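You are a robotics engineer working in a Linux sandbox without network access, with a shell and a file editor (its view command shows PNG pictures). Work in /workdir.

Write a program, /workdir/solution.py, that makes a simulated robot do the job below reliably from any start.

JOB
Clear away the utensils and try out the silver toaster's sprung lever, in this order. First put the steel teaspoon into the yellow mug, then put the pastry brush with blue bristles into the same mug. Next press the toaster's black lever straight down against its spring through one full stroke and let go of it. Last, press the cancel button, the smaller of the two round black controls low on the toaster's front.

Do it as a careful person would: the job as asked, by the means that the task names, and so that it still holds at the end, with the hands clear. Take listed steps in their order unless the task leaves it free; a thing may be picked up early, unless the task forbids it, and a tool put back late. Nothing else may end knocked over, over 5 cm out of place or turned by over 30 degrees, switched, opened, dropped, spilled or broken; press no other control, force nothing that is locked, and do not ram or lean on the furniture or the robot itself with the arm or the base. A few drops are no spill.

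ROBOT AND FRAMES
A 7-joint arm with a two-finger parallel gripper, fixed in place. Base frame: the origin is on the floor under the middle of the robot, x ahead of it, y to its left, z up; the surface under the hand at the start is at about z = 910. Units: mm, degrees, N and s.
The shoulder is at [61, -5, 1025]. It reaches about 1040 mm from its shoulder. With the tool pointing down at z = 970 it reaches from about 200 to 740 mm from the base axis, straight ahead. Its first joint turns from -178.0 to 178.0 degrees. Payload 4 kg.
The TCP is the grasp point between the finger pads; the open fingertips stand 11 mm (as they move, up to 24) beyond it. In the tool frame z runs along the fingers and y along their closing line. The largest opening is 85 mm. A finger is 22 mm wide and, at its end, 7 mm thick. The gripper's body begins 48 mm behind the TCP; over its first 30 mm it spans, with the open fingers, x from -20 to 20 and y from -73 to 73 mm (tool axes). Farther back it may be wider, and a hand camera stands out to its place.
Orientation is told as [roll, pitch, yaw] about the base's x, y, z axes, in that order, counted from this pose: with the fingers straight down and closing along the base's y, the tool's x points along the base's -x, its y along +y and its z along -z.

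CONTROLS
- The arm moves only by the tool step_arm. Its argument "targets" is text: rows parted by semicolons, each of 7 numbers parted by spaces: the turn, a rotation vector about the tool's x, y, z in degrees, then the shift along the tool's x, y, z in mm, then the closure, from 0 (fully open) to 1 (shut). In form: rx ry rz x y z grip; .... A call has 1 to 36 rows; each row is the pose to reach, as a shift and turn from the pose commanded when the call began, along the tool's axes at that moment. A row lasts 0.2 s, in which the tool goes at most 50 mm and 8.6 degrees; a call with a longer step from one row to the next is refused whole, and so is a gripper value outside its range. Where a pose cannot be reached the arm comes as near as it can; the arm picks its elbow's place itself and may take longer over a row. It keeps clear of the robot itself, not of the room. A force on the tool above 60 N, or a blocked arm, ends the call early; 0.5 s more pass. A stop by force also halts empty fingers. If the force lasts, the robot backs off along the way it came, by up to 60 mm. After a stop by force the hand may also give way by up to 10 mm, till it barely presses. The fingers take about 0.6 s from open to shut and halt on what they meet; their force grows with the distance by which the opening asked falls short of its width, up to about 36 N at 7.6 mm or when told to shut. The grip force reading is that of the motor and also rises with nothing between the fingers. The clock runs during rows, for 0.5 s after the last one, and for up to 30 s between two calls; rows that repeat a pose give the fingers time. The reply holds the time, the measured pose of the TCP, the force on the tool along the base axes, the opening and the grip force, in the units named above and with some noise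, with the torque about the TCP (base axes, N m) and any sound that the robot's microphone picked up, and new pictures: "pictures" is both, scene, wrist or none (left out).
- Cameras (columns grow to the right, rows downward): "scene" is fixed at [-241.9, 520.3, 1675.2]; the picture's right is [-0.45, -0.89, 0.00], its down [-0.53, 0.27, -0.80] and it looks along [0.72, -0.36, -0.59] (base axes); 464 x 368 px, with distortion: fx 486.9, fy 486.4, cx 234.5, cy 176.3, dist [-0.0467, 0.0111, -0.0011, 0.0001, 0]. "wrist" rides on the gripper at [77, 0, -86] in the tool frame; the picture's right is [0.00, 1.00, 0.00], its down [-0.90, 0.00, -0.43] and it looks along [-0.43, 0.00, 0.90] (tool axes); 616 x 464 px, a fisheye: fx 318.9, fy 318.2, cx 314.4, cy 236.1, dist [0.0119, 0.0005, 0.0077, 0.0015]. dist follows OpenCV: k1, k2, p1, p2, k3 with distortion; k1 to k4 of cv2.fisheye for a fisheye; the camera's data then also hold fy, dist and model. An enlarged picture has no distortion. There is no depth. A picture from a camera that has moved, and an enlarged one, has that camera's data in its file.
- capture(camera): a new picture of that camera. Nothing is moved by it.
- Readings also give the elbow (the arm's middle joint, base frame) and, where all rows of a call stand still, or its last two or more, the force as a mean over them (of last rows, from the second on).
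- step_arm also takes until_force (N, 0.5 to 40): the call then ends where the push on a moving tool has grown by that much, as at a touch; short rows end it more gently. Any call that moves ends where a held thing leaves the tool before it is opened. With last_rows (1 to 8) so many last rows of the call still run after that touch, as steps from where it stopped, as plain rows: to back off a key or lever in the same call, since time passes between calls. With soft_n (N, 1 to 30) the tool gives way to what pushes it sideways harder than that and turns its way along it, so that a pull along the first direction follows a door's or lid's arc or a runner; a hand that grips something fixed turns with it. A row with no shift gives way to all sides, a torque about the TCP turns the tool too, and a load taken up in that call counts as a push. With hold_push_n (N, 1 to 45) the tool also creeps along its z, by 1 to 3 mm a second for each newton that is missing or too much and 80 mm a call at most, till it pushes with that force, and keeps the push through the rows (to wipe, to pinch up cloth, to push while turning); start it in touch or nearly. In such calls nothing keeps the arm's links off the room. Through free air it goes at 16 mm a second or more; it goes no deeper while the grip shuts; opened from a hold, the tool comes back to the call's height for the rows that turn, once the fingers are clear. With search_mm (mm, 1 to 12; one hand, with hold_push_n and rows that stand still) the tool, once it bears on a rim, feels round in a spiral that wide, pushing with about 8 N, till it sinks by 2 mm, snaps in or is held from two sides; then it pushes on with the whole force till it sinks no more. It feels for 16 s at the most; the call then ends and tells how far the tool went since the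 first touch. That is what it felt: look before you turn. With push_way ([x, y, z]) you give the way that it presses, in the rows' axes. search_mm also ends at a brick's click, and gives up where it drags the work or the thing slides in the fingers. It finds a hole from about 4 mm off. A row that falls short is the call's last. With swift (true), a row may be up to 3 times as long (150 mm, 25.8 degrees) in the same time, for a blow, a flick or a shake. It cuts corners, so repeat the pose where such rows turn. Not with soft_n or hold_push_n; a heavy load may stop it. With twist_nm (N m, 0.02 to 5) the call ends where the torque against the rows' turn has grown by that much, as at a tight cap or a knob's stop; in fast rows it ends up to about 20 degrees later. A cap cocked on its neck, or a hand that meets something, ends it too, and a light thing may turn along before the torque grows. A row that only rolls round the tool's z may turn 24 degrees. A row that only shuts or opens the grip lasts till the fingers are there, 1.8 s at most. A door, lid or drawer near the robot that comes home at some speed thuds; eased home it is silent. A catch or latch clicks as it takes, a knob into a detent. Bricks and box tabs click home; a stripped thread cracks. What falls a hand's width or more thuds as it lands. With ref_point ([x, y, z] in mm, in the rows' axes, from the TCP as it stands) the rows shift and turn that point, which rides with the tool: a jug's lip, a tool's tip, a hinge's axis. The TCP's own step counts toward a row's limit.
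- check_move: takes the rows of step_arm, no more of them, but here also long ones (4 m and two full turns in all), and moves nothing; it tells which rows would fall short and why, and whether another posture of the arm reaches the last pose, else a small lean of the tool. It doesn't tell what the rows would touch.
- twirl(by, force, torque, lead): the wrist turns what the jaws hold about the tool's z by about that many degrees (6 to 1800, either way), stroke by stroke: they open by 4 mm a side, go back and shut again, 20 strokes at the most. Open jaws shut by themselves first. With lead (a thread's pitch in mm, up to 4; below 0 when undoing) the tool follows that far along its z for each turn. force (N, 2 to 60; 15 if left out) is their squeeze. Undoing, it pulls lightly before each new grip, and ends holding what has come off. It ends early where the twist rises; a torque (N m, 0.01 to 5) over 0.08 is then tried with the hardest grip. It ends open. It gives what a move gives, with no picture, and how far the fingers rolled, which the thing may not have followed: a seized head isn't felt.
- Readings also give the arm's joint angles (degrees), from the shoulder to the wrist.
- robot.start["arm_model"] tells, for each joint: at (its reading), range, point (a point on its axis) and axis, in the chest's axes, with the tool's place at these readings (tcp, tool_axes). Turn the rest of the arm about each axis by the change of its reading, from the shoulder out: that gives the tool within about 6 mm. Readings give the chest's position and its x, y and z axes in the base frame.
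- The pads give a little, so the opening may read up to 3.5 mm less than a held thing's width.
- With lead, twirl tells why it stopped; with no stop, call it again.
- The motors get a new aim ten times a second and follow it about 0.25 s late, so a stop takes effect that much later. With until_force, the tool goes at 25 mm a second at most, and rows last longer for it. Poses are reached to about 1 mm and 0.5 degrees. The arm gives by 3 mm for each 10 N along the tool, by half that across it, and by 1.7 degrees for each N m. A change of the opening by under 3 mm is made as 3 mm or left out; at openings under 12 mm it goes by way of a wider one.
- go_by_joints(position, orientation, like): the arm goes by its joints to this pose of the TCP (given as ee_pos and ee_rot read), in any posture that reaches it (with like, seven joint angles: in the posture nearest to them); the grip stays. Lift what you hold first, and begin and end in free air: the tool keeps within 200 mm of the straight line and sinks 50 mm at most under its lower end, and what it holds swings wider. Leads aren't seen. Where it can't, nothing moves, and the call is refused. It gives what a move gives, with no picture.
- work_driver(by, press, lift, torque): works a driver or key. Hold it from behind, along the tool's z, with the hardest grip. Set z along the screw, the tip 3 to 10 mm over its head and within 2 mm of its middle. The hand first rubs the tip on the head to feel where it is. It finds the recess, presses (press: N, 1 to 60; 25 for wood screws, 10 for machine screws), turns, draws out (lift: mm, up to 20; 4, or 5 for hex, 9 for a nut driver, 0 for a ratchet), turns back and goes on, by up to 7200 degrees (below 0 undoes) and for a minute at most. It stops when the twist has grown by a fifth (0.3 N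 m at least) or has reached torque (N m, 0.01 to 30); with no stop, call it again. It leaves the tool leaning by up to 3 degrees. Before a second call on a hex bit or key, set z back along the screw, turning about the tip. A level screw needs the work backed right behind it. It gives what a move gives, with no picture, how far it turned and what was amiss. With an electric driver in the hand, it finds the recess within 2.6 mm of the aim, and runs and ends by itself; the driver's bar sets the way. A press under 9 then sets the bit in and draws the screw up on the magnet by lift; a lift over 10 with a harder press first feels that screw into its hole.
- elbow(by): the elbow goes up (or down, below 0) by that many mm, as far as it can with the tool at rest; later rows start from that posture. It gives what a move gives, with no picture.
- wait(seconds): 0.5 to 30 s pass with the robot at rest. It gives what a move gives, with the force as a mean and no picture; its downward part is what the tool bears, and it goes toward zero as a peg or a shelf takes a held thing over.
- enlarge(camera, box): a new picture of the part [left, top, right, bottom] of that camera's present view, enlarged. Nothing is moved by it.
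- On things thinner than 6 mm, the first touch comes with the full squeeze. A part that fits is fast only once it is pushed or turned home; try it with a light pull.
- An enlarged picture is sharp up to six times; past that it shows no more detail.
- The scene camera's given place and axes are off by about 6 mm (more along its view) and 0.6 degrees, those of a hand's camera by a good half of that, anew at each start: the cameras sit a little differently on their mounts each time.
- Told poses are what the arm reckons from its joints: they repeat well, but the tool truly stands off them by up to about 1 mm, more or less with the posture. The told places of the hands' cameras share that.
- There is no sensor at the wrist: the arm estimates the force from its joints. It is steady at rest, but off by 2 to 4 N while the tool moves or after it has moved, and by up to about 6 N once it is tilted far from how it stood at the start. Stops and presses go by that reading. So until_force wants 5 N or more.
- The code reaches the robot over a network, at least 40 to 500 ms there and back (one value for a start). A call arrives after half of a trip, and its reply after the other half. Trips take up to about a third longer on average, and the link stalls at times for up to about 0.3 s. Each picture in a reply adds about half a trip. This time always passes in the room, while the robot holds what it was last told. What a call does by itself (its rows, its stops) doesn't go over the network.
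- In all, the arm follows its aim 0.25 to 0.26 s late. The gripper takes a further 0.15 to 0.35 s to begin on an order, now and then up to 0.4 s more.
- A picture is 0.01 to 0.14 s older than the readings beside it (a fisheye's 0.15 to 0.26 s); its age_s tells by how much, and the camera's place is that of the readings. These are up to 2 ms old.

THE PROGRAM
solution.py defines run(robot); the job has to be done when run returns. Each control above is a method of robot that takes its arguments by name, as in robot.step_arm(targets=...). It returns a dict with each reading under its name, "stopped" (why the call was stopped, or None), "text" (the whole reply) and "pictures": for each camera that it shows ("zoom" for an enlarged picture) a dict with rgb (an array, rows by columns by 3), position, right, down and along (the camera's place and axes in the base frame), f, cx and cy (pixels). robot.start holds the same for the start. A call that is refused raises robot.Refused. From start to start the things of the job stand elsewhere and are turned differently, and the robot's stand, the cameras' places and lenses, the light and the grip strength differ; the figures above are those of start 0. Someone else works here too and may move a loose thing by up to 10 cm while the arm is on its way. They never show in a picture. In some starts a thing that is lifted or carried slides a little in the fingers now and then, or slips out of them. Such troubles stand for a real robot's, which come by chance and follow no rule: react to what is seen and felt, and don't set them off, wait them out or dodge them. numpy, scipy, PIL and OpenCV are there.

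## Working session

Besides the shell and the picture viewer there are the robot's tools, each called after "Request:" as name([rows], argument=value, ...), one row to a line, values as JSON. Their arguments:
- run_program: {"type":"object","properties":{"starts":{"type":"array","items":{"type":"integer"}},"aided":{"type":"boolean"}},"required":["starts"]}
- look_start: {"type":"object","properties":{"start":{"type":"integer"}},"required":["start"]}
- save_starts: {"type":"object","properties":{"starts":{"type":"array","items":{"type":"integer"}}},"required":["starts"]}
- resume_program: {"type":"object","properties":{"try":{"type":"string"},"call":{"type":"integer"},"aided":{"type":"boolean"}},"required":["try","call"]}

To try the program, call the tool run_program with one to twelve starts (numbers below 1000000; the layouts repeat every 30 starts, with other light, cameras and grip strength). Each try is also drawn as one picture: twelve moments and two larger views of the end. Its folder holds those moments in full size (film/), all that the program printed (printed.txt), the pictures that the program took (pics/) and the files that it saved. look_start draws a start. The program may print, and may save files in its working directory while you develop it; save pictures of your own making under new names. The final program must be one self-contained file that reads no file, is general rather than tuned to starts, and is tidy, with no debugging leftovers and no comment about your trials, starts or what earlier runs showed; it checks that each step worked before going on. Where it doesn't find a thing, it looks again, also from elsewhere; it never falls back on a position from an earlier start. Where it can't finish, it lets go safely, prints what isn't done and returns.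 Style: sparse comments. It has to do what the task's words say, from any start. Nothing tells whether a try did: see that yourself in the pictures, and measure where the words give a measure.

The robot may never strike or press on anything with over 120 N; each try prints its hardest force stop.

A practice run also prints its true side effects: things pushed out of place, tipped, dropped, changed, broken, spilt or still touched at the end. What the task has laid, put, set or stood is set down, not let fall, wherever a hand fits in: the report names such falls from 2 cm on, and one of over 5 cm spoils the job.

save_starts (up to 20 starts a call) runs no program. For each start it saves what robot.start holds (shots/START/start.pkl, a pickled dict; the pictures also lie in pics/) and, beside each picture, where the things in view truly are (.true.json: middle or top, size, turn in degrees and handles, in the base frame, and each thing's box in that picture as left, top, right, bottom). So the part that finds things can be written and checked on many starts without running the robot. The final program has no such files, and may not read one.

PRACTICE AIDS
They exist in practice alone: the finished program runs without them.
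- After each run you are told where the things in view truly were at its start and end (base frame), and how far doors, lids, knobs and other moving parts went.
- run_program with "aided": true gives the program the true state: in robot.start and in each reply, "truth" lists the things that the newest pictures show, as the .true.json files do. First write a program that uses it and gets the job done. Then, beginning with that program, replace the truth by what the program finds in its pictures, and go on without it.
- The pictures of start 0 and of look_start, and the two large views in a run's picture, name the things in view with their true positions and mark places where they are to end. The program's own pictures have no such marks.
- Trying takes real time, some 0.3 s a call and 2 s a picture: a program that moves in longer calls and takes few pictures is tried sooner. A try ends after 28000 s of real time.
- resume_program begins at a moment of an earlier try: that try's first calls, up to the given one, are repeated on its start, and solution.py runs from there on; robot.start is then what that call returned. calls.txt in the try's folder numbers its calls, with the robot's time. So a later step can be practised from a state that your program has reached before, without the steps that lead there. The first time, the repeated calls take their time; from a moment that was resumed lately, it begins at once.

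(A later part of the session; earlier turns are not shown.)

```bash
cd /workdir/dev; ls -la; cat mk.sh; wc -l p1_core.py s1_view.py s2_room.py s3_items.py p3_plans.py p4_job.py p5_log.py p6_stress.py; python sm.py 020
```

```text
total 260
drwxr-xr-x 3 agent agent  4096 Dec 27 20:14 .
drwxr-xr-x 8 agent agent  4096 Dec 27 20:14 ..
-rw-r--r-- 1 agent agent  3942 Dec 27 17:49 base.py
-rw-r--r-- 1 agent agent  1191 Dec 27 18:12 dbg.py
-rw-r--r-- 1 agent agent   239 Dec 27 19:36 ed.py
-rw-r--r-- 1 agent agent  9488 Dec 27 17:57 exp1.py
-rw-r--r-- 1 agent agent  1515 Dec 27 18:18 exp2.py
-rw-r--r-- 1 agent agent   872 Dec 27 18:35 exp3.py
-rw-r--r-- 1 agent agent  1682 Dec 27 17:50 geo.py
-rw-r--r-- 1 agent agent  3079 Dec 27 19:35 lib.py
-rwxr-xr-x 1 agent agent   451 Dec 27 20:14 mk.sh
-rw-r--r-- 1 agent agent   708 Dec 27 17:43 mont.py
drwxr-xr-x 2 agent agent  4096 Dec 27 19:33 old
-rw-r--r-- 1 agent agent 29669 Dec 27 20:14 p1_core.py
-rw-r--r-- 1 agent agent  1686 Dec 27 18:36 p2_truth.py
-rw-r--r-- 1 agent agent 11801 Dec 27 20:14 p3_plans.py
-rw-r--r-- 1 agent agent 17038 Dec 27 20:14 p4_job.py
-rw-r--r-- 1 agent agent  4883 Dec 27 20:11 p5_log.py
-rw-r--r-- 1 agent agent  3340 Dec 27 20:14 p6_stress.py
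-rw-r--r-- 1 agent agent   518 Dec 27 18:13 pics.py
-rw-r--r-- 1 agent agent  7710 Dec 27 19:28 s1_view.py
-rw-r--r-- 1 agent agent  9046 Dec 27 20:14 s2_room.py
-rw-r--r-- 1 agent agent 11807 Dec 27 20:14 s3_items.py
-rw-r--r-- 1 agent agent  4662 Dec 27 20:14 sim.py
-rw-r--r-- 1 agent agent  1646 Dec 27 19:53 sm.py
-rw-r--r-- 1 agent agent   328 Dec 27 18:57 t0.py
-rw-r--r-- 1 agent agent   931 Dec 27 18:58 t1.py
-rw-r--r-- 1 agent agent  1544 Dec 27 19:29 t10.py
-rw-r--r-- 1 agent agent  1422 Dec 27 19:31 t11.py
-rw-r--r-- 1 agent agent   729 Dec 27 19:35 t12.py
-rw-r--r-- 1 agent agent   931 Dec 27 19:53 t13.py
-rw-r--r-- 1 agent agent   297 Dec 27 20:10 t14.py
-rw-r--r-- 1 agent agent   913 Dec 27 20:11 t15.py
-rw-r--r-- 1 agent agent   769 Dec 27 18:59 t2.py
-rw-r--r-- 1 agent agent   622 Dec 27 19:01 t3.py
-rw-r--r-- 1 agent agent   804 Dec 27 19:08 t4.py
-rw-r--r-- 1 agent agent   878 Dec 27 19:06 t5.py
-rw-r--r-- 1 agent agent   925 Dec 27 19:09 t6.py
-rw-r--r-- 1 agent agent  2071 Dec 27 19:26 t7.py
-rw-r--r-- 1 agent agent   725 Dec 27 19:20 t8.py
-rw-r--r-- 1 agent agent  2139 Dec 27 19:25 t9.py
-rw-r--r-- 1 agent agent   474 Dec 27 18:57 tc.py
-rw-r--r-- 1 agent agent   902 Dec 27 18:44 vw.py
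#!/bin/bash
cd /workdir/dev
case $1 in
 dev) cat p1_core.py s1_view.py s2_room.py s3_items.py p3_plans.py p4_job.py p5_log.py > ../solution.py;;
 stress) cat p1_core.py s1_view.py s2_room.py s3_items.py p3_plans.py p4_job.py p5_log.py p6_stress.py > ../solution.py;;
 final) cat p1_core.py s1_view.py s2_room.py s3_items.py p3_plans.py p4_job.py > ../solution.py;;
esac
python -m py_compile ../solution.py; rm -rf ../__pycache__; wc -l ../solution.py
  652 p1_core.py
  159 s1_view.py
  167 s2_room.py
  206 s3_items.py
  230 p3_plans.py
  395 p4_job.py
   82 p5_log.py
   65 p6_stress.py
 1956 total
020_start31 cpu10  S l.64 l.54  PICK h106t25 l.61 l.63 w=8.5 h.49  LET  DROP  SRCH lX.23 lX.28 lX.14 mX.22 lX.40 lX.05 lX.16 lX.09 lX.10 lX.26 lX.16 lX.09 lX.07 lX.06  IN sX.10 sX.23 sX.13 l.28  PICK h24t-48o-13 lX.48  DROP  SRCH lX.15 lX.22 lX.07 mX.32 lX.08 lX.38 lX.07 lX.07 lX.09 lX.25 lX.15 lX.06 lX.17 lX.04  IN sX.13 sX.14 sX.13 lX.25 !e_the_teaspoon_was_not_found  TRUTHHELP  PICK h126t33 l.74 l.80 w=9.2 h.47  LET  DROP  SRCH  IN sX.32 s.43  PICK h126t-48F l.38 l.56  PICK h116t-48o-13F l.49 l.40 w=2.9 h.00  SET  PICK h106t25 l.64  PICK h106t25 l.67 l.70 w=8.5 h.65  LET  DROP  SRCH  IN s.50  PICK noreach !is_no_clear_way_for_the_hand  DRAG_CLEAR l.58 w=0.0  DROP  SRCH  IN s.45  PICK h126t-48F l.53 mX.44 l.51 w=0.0  DROP  SRCH  IN s.49  PICK h116t-48F mX.49 l.52 mX.37 l.48 w=0.0  DROP  SRCH  IN s.52  PICK:b h132t25 l.68 mX.40 l.63 w=16.4 h.62  LET  DROP  SRCH l.88  PICK:b h132t17 l.86 l.79 w=16.8 h.57  LET  DROP  SRCH  IN sX.03 sX.04 sX.05 lX.24 lX.19 lX.27 l.79  PICK:b h182t25 l.47 mX.52 lX.44  DROP  SRCH  IN sX.03 lX.37 lX.23 lX.33 l.90  PICK:b  UNWIND h182t25 l.46 lX.44  DROP  SRCH  IN sX.03 lX.36 lX.23 lX.33 l.88  PICK:b h182t25 l.47 lX.44  DROP  SRCH  IN sX.03 lX.36 lX.23 lX.33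 lX.88 lX.37 lX.33 lX.39 lX.09 lX.25 lX.36 lX.02 mX.37 lX.09 lX.00  IN sX.04 sX.04 sX.04 l.88  PICK:b h182t25 l.47 lX.44  DROP  SRCH  IN sX.04 lX.37 lX.20 lX.33 lX.88 lX.39 lX.32 lX.40 lX.11 lX.26 lX.37 lX.01 mX.36 lX.06 lX.00  IN sX.05 sX.04 sX.04 l.88  PICK:b h132t25 lX.24 
020_start36 cpu6  S l.56 l.59  PICK h106t25 l.72 l.79 w=8.4 h.72  LET  DROP  SRCH  IN s.56  PICK h126t25 mX.32 l.70 mX.30 l.58 w=9.2 h.76  LET  DROP  SRCH l.65  PICK noreach !is_no_clear_way_for_the_hand  DRAG_CLEAR l.66 w=0.0  DROP  SRCH mX.35 l.67  PICK noreach !is_no_clear_way_for_the_hand  DRAG_CLEAR l.64 w=0.0  DROP  SRCH mX.33 l.56  PICK noreach !is_no_clear_way_for_the_hand  DRAG_CLEAR l.54 w=0.0  DROP  SRCH mX.35 l.70  PICK noreach !is_no_clear_way_for_the_hand  DRAG_CLEAR l.60 w=0.0  DROP  SRCH mX.33 l.54  PICK noreach !is_no_clear_way_for_the_hand  DRAG_CLEAR l.50 w=0.0  PICK:b h132t25 mX.47 l.74 l.64 w=16.5 h.63  LET  DROP  SRCH l.67  PICK:b h132t25 mX.43 l.79 mX.35 l.76 w=16.5 h.62  LET  DROP  SRCH  IN sX.04 l.89  PICK:b h132t17 l.85 mX.47 l.79 w=16.7 h.59  LET  DROP  SRCH mX.31 l.88  PICK:b h182t-48b-7o13F l.60 l.62 w=18.4 h.32  SET  PICK:b h132t25 l.82 l.78 w=16.7 h.60  LET  DROP  SRCH l.73  PICK:b h132t25 l.83 l.77 w=16.7 h.64  LET  SRCH  IN sX.03  UNWIND sX.05 sX.05 l.92  PICK:b h132t25 l.88 l.79 w=16.7 h.63  MUG h.62 h.64  SRCH  IN s.74 
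020_start44 cpu6  S l.70 l.56  PICK h106t9 l.67 l.69 w=8.8 h.55  LET  DROP  SRCH  IN sX.17 sX.16 s.48  PICK h106t33o13 mX.38 lX.12  DROP  SRCH  IN  UNWIND sX.13 sX.15 s.50  PICK h106t33o13 mX.40 lX.13  DROP  SRCH  IN sX.09 sX.18 s.45  PICK h106t33o13 mX.43 lX.15  DROP  SRCH  IN sX.11 sX.31 s.48  PICK:b h132t25 mX.46 l.69 mX.24 l.64 w=16.8 h.61  LET  DROP  SRCH l.62  PICK:b h132t25 l.82 l.72 w=16.8 !the_held_thing_left_the_tool  REC  DROP  SRCH l.62  PICK:b h132t25 l.78 l.74 w=16.8 h.60  LET  DROP  SRCH  IN sX.03 sX.04 sX.03 l.94  PICK:b h132t17 mX.51 l.87 mX.35 l.76 w=16.8 h.50  LET  DROP  SRCH  IN s.41  PICK:b h182t25 mX.26 lX.12  DROP  SRCH  IN s.36  PICK:b h182t25 mX.29 lX.15  DROP  SRCH  IN s.38  PICK:b h182t25 mX.32 lX.12  DROP  SRCH  IN s.33 
020_start52 cpu8  S l.66 l.57  PICK h106t25 l.63 lX.07  DROP  SRCH l.63  PICK h106t25 l.71 l.70 w=8.2 h.72  LET  DROP  SRCH  IN  UNWIND sX.14 sX.21 sX.21 l.71  PICK h106t9o13 l.63 l.59 w=8.9 h.52  LET  DROP  SRCH  IN s.67  PICK h116t25 mX.36 l.47 lX.19  DROP  SRCH  IN s.56  PICK h126t25 mX.31 l.41 mX.37 lX.18  DROP  SRCH  IN s.50  PICK h116t25o13 mX.35 l.42 lX.16  DROP  SRCH  IN s.53  PICK:b h132t25 l.67 mX.41 l.59 w=16.5 h.60  LET  DROP  SRCH lX.26 lX.23 lX.24 mX.41 lX.38 lX.02 lX.31 lX.15 mX.50 lX.36 lX.25 lX.06 lX.01 lX.02 mX.39 lX.02  IN sX.03 sX.01 sX.01 l.38  PICK:b h132t25 lX.32  DROP  SRCH lX.31 lX.28 lX.30 mX.39 lX.37 lX.37 lX.31 mX.49 lX.36 lX.26 lX.11 lX.06 lX.00 lX.02 mX.41 lX.02  IN sX.04 sX.01 sX.01 lX.37 !e_pastry_brush_was_not_found  TRUTHHELP  PICK:b h132t25 l.60 l.60 w=8.9 h.01  LET  DROP  SRCH mX.32 l.93  PICK:b noreach !is_no_clear_way_for_the_hand  DRAG_CLEAR l.88 w=0.0  DROP  SRCH l.93  PICK:b h132t9b14o-7 l.86 l.63 w=0.0  PICK:b h132t17b14o-7 l.86 l.73 w=0.0  PICK:b h132t25b14o-7 l.85  PICK:b h132t-12b14o-7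 mX.40 l.67 mX.22 l.55 w=0.0  PICK:b h116t2b14o-7 mX.25 l.83  PICK:b h76t9b14o-7 l.85 l.69 w=0.0  PICK:b h76t2b14o-7 l.85 
```

```bash
cd /workdir/dev; cat p4_job.py
```

```text
# ---------------------------------------------------------------- the job

class Job:
    def __init__(self, robot):
        self.arm = Arm(robot)
        self.world = World()
        self.planner = Planner(self.arm, self.world)
        self.lookouts = lookouts(self.arm.kinematics.points[1], self.world.counter)
        self.mount_error = np.zeros(3)
        self.held = None
        self.last_place = {}
        self.failed_grips = []
        self.decoys = []

    # ------------------------------------------------------------ getting about

    def go(self, plans):
        if self.held is None and abs(self.arm.joints[2]) > 90:
            self.unwind()
        plan = self.planner.reach(plans, self.held)
        if plan is None and self.planner.rank(plans):
            self.unwind()
            plan = self.planner.reach(plans, self.held)
        if plan is None:
            raise Blocked("there is no clear way for the hand")
        return plan

    def go_to_free_air(self):
        poses = [shifted(pose, -down * UP) for pose in self.lookouts for down in (0, 80, 160)]
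        plans = [Plan([pose, pose], np.linalg.norm(pose[:3] - self.arm.position) / 300
                      + tightness(self.world.clearance(pose, hand_spheres(MAX_OPENING)), 100)) for pose in poses]
        for _ in range(3):
            if self.planner.reach(plans, self.held):
                break
            self.planner.edge_out(self.held)

    def unwind(self):
        """Brings the arm back to an easy posture."""
        self.go_to_free_air()
        if self.held is None:
            self.arm.rise_to(self.world.counter + FREE_AIR)
            if self.arm.position[2] > self.world.counter + FREE_AIR - 30:
                self.arm.untwist()

    def recover(self):
        """After a move that ended early: notes a lost utensil, and rises clear."""
        self.arm.rest(5)
        if self.held is not None and not self.still_holds():
            self.let_go()
        self.arm.rise_to(self.arm.pose[2] + 30)

    def keep_trying(self, attempt, times):
        """Repeats an attempt until it reports that its step is done."""
        trouble, stopped = "it did not work", False
        for _ in range(times):
            try:
                if stopped:
                    stopped = False
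                    self.recover()
                if attempt():
                    return
            except Interrupted as error:
                trouble, stopped = str(error), True
        raise Failure(trouble)

    # ------------------------------------------------------------ looking

    def look(self):
        self.arm.rest(2, pictures="wrist")
        return View(self.arm.reading, self.mount_error)

    def look_at(self, target, distance):
        self.go(view_plans(self.world, target, distance))
        return self.look()

    def look_round(self, aside):
        """Readings with pictures from all lookouts, which are turned aside by some degrees."""
        arm, readings = self.arm, []
        arm.rise_to(self.world.counter + FREE_AIR)
        arm.untwist()
        for pose in self.lookouts:
            with suppress(Interrupted):
                arm.move(np.r_[yaw_matrix(aside) @ pose[:3], pose[3] + aside, pose[4:]])
            self.look()
            readings.append(arm.reading)
        return readings

    def survey(self):
        world, readings = self.world, []
        for aside in (0.0, 17.0, -17.0):
            readings += self.look_round(aside)
            self.mount_error = find_mount_error([View(reading) for reading in readings])
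            views = [View(reading, self.mount_error) for reading in readings]
            world.toaster = find_toaster(views, world)
            if world.toaster is not None:
                world.edges = find_edges(views, world)
                world.kettle, world.kettle_handle = find_kettle(views, world) or (None, 0.0)
                if self.update_mug(views):
                    world.bound_sides()
                    break
        else:
            raise Failure("the toaster or the mug was not found")
        for item in (SPOON, BRUSH):
            self.update_lying(item, views)

    def update_mug(self, views, near=None):
        world, found = self.world, find_mug(views, self.world, near, 0.33)
        if found:
            if near is None or np.linalg.norm(found[0] - near) > 10:
                world.mug_handle = found[1]
            world.mug = found[0]
        return bool(found)

    def notice_mug(self, view, least=0.52):
        """In a picture taken for another purpose, only a clear move of the mug counts."""
        found = find_mug([view], self.world, self.world.mug, least)
        if found and np.linalg.norm(found[0] - self.world.mug) > 14:
            self.world.mug, self.world.mug_handle = found

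    def update_lying(self, item, views, expected=None, least=0.45):
        lie = find_lying(item, views, self.world, expected, self.decoys, least)
        if lie is None:
            self.world.lying.pop(item, None)
        else:
            self.world.lying[item] = lie
            self.last_place[item] = lie.back(item.length / 2)
        return lie

    def views_around(self, place):
        """Pictures from over the place, from round it and from the lookouts, one after the other."""
        world, middle = self.world, np.r_[place[:2], self.world.counter]
        targets = [middle] + [middle + 130 * level(bearing(place) + turn) for turn in (0, 90, 180, 270)]
        order = sorted(self.lookouts, key=lambda pose: np.linalg.norm(pose[:3] - place))
        for plans in chain((view_plans(world, target, 330) for target in targets), ([Plan([p, p])] for p in order)):
            if self.planner.reach(plans, self.held):
                yield self.look()

    def find_mug_again(self):
        if not any(self.update_mug([view]) for view in self.views_around(self.world.mug_foot())):
            raise Failure("the mug was not found again")

    def search(self, item):
        """Finds the utensil in the mug or lying somewhere."""
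        world, views = self.world, []
        place = self.last_place.get(item, world.from_toaster(KNOB))
        gap = np.linalg.norm(place[:2] - world.mug)
        if gap < 150 and self.stands_in_mug(item, 3 if gap < MUG_RADIUS else 1):
            return
        self.arm.open_to(MAX_OPENING)
        for view in self.views_around(place):
            views.append(view)
            self.notice_mug(view)
            if self.update_lying(item, [view]):
                return
        if not (self.stands_in_mug(item, 3) or self.update_lying(item, views, least=0.25)):
            raise Failure(f"the {item.name} was not found")

    def stands_in_mug(self, item, looks):
        """Looks into the mug from one side after another, and notes how the utensil stands in it."""
        world, views = self.world, [self.look()]
        world.in_mug.pop(item, None)
        for turn in (0, 50, -50)[:looks]:
            views.append(self.look_at(world.mug_foot() + MUG_HEIGHT * UP + abs(turn) * level(bearing(world.mug) + turn), 260))
            if not self.update_mug(views[-1:], world.mug):
                self.find_mug_again()
                continue
            lie = find_standing(item, views[-2:], world)
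            if lie is not None:
                world.in_mug[item] = lie
                return True
        return False

    # ------------------------------------------------------------ the utensils

    def still_holds(self):
        return self.arm.width > self.held.item.thickness / 2

    def check_hold(self, view):
        if not self.still_holds():
            raise Interrupted("the utensil slipped out")
        self.held.lie = find_held(self.held, view)

    def let_go(self):
        held, self.held = self.held, None
        self.last_place[held.item] = self.arm.to_base(held.lie).back(held.item.length / 2)
        self.arm.open_to(held.item.width(held.grip.hold) + 16)

    def pick_up(self, item):
        """One attempt; it ends with empty fingers where the utensil has moved or was missed."""
        arm, world = self.arm, self.world
        arm.open_to(item.width(item.holds[0]) + 24)
        grip = self.go(grasp_plans(world, item, self.failed_grips)).choice
        arm.open_to(grip.opening)
        for height in (24, 16):
            before, lie = world.lying[item], self.confirm(item)
            if lie is None or lie.moved_from(before, item.length) > 18 or grip.room(world, lie) < 4:
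                return arm.move(shifted(arm.pose, 70 * UP * (height == 16)))
            pose = grip.pose(lie)
            arm.move(shifted(pose, height * UP), mm=20)
        if self.lower_fingers(pose, lie):
            deeper = (arm.position - pose[:3]) @ tool_axes(pose) * [1, 0, 1] * lie.leaning
            arm.open_to(0)
            if item.thickness / 2 < arm.width < item.width(grip.hold) + 4.5:
                self.held = Held(item, Lie(grip.lie.tip - deeper, grip.lie.axis), grip)
                del world.lying[item]
                self.lift(lie)
                return self.check_hold(self.look())
            arm.open_to(grip.opening)
        self.failed_grips.append(grip)
        arm.move(shifted(pose, 90 * UP), mm=20)
        if lie.leaning:
            del world.lying[item]

    def confirm(self, item):
        """Looks at the utensil again from close by; None if it is not there."""
        before, view = self.world.lying[item], self.look()
        self.notice_mug(view)
        lie = self.update_lying(item, [view], before)
        if lie is None:
            self.decoys.append(before.back(item.length / 2))
        return lie

    def lower_fingers(self, pose, lie):
        """Down to the counter, to just over the toaster or round a leaning handle; False if something is in the way."""
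        arm = self.arm
        goal, leeway = shifted(pose, -7 * UP), 2.0
        if lie.leaning:
            goal, leeway = shifted(pose, 7 * tool_axes(pose)[:, 2]), 4.0
        elif lie.tip[2] > self.world.counter + TOASTER_HEIGHT:
            goal, leeway = shifted(pose, (1.5, 3.0, 0.5)[len(self.failed_grips) % 3] * UP), 4.0
        arm.feel(shifted(pose, 5 * UP), 6, 3.0)
        return any(not arm.feel(goal, 5, 1.0) or arm.position[2] < pose[2] + leeway for _ in range(2))

    def lift(self, lie):
        """Straight up, or along the utensil where it stands in something, until it is clear."""
        way = lie.axis * np.sign(lie.slope) if abs(lie.slope) > 50 else UP
        poses = [shifted(self.arm.pose, distance * way) for distance in range(45, 210, 15)]
        clear = self.world.clearance(poses, self.held.spheres()) > 10 if lie.leaning else [True]
        self.arm.move(poses[np.argmax(clear)], mm=12)

    def drag_clear(self, item):
        arm, world = self.arm, self.world
        before = world.lying[item]
        self.go(view_plans(world, before.back(item.length / 2), 240))
        lie = self.confirm(item)
        if lie is None or lie.moved_from(before, item.length) > 18:
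            return
        arm.open_to(0)
        plan = self.go(drag_plans(world, item, self.failed_grips))
        _, over, touch, end = plan.poses
        self.failed_grips.append(plan.choice)
        del world.lying[item]
        arm.move(over, mm=12)
        arm.feel(shifted(touch, -9 * UP), 5, 1.0)
        pressed = shifted(arm.pose, -2 * UP)
        arm.move(pressed, pressed + end - touch, mm=5)
        arm.move(shifted(arm.pose, 70 * UP), mm=20)

    def set_down(self):
        arm, held = self.arm, self.held
        plan = self.go(set_down_plans(self.world, held, arm.to_base(held.lie).back(held.item.length / 2)))
        arm.feel(shifted(plan.poses[1], 8 * UP), 6, 3.0)
        arm.feel(shifted(plan.poses[1], -8 * UP), 5, 1.0)
        self.let_go()
        self.world.lying[held.item] = plan.choice
        arm.move(shifted(arm.pose, 80 * UP), mm=20)

    def put_in_mug(self):
        """One attempt; the utensil stays in the fingers where the mug is not as expected."""
        arm, world, held = self.arm, self.world, self.held
        choice = self.go(mug_plans(world, held)).choice
        before, view = world.mug, self.look()
        self.check_hold(view)
        if not self.update_mug([view], before):
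            return self.find_mug_again()
        if np.linalg.norm(world.mug - before) > 15 or not held.suits_mug:
            return
        arm.move(*mug_poses(world, held, *choice)[1:3], mm=15, degrees=5)
        self.check_hold(self.look())
        if not held.suits_mug:
            return
        entry, mouth, floor, away = mug_poses(world, held, *choice)[2:]
        arm.move(entry, mm=15, degrees=5)
        blocked = arm.feel(mouth, 6, 5.0) or arm.feel(shifted(floor, 12 * UP), 6, 4.0)
        if not blocked or arm.position[2] < floor[2] + 25:
            arm.feel(shifted(floor, -12 * UP), 5, 1.5)
        self.notice_mug(self.look(), 0.35)
        if not self.still_holds():
            raise Interrupted("the utensil slipped out")
        tip = arm.to_base(held.lie).tip - world.mug_foot()
        if tip[2] > MUG_FLOOR + 16 or np.linalg.norm(tip[:2]) > MUG_BORE:
            return arm.move(shifted(arm.pose, (entry[2] - arm.pose[2]) * UP), mm=12)
        self.let_go()
        arm.move(arm.pose + away - floor, mm=15)

    def stow(self, item):
        def attempt():
            if self.held is not None:
                with suppress(Blocked):
                    if self.held.suits_mug:
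                        return self.put_in_mug()
                self.set_down()
            elif item in self.world.lying:
                try:
                    self.pick_up(item)
                except Blocked:
                    self.drag_clear(item)
            else:
                self.search(item)
            return item in self.world.in_mug

        self.failed_grips, self.decoys = [], []
        self.keep_trying(attempt, 60)

    # ------------------------------------------------------------ the toaster

    def inspect_toaster(self):
        """Notes where the toaster stands and whether its lever is down; gives the picture that showed it."""
        world, plans = self.world, front_view_plans(self.world)
        for _ in range(3):
            used = self.go(plans).poses[0]
            view = self.look()
            self.notice_mug(view)
            found = refine_toaster([view], world)
            if found is None:
                world.toaster = find_toaster([View(r, self.mount_error) for r in self.look_round(0.0)], world)
                if world.toaster is None:
                    break
                plans = [plan for plan in front_view_plans(world) if np.linalg.norm(plan.poses[0][:3] - used[:3]) > 60]
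            else:
                world.toaster = np.r_[(world.toaster[:2] + found[0][:2]) / 2, found[0][2]]
                world.lever_down = found[1]
                return view
        raise Failure("the toaster's controls were not seen")

    def press_lever(self):
        arm, world = self.arm, self.world

        def attempt():
            front = self.inspect_toaster()
            if world.lever_down:
                return True
            choice = self.go(lever_plans(world)).choice
            found = refine_toaster([front, self.look()], world)
            if found is None:
                return False
            world.toaster = found[0]
            over, top, bottom = lever_poses(world, *choice)
            arm.move(over, shifted(top, 8 * UP), mm=15)
            if not arm.feel(shifted(bottom, 6 * UP), 13, 4.0):
                arm.feel(shifted(bottom, -14 * UP), 8, 1.0)
            arm.move(over, mm=12)

        arm.open_to(0)
        self.keep_trying(attempt, 5)

    def press_cancel(self):
        arm, world = self.arm, self.world

        def attempt():
            choice = self.go(button_plans(world)).choice
            before, close, home = button_poses(world, *choice)
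            arm.move(before, close, mm=12)
            arm.feel(shifted(home, 10 * level(world.toaster[2])), 9, 1.0)
            arm.move(close, before, mm=12)
            self.inspect_toaster()
            return not world.lever_down

        self.keep_trying(attempt, 4)

    def withdraw(self):
        if self.held is not None:
            with suppress(Failure, Interrupted):
                self.set_down()
        if self.world.toaster is not None:
            with suppress(Failure, Interrupted):
                self.go_to_free_air()


def run(robot):
    job = Job(robot)
    steps = [("find the toaster and the mug", job.survey),
             ("put the teaspoon into the mug", lambda: job.stow(SPOON)),
             ("put the pastry brush into the mug", lambda: job.stow(BRUSH)),
             ("press the toaster's lever", job.press_lever),
             ("press the cancel button", job.press_cancel)]
    for done, (_, step) in enumerate(steps):
        try:
            step()
        except (Failure, Interrupted, robot.Refused) as error:
            print(f"Not done: {'; '.join(name for name, _ in steps[done:])} ({error}).")
            break
    job.withdraw()
```

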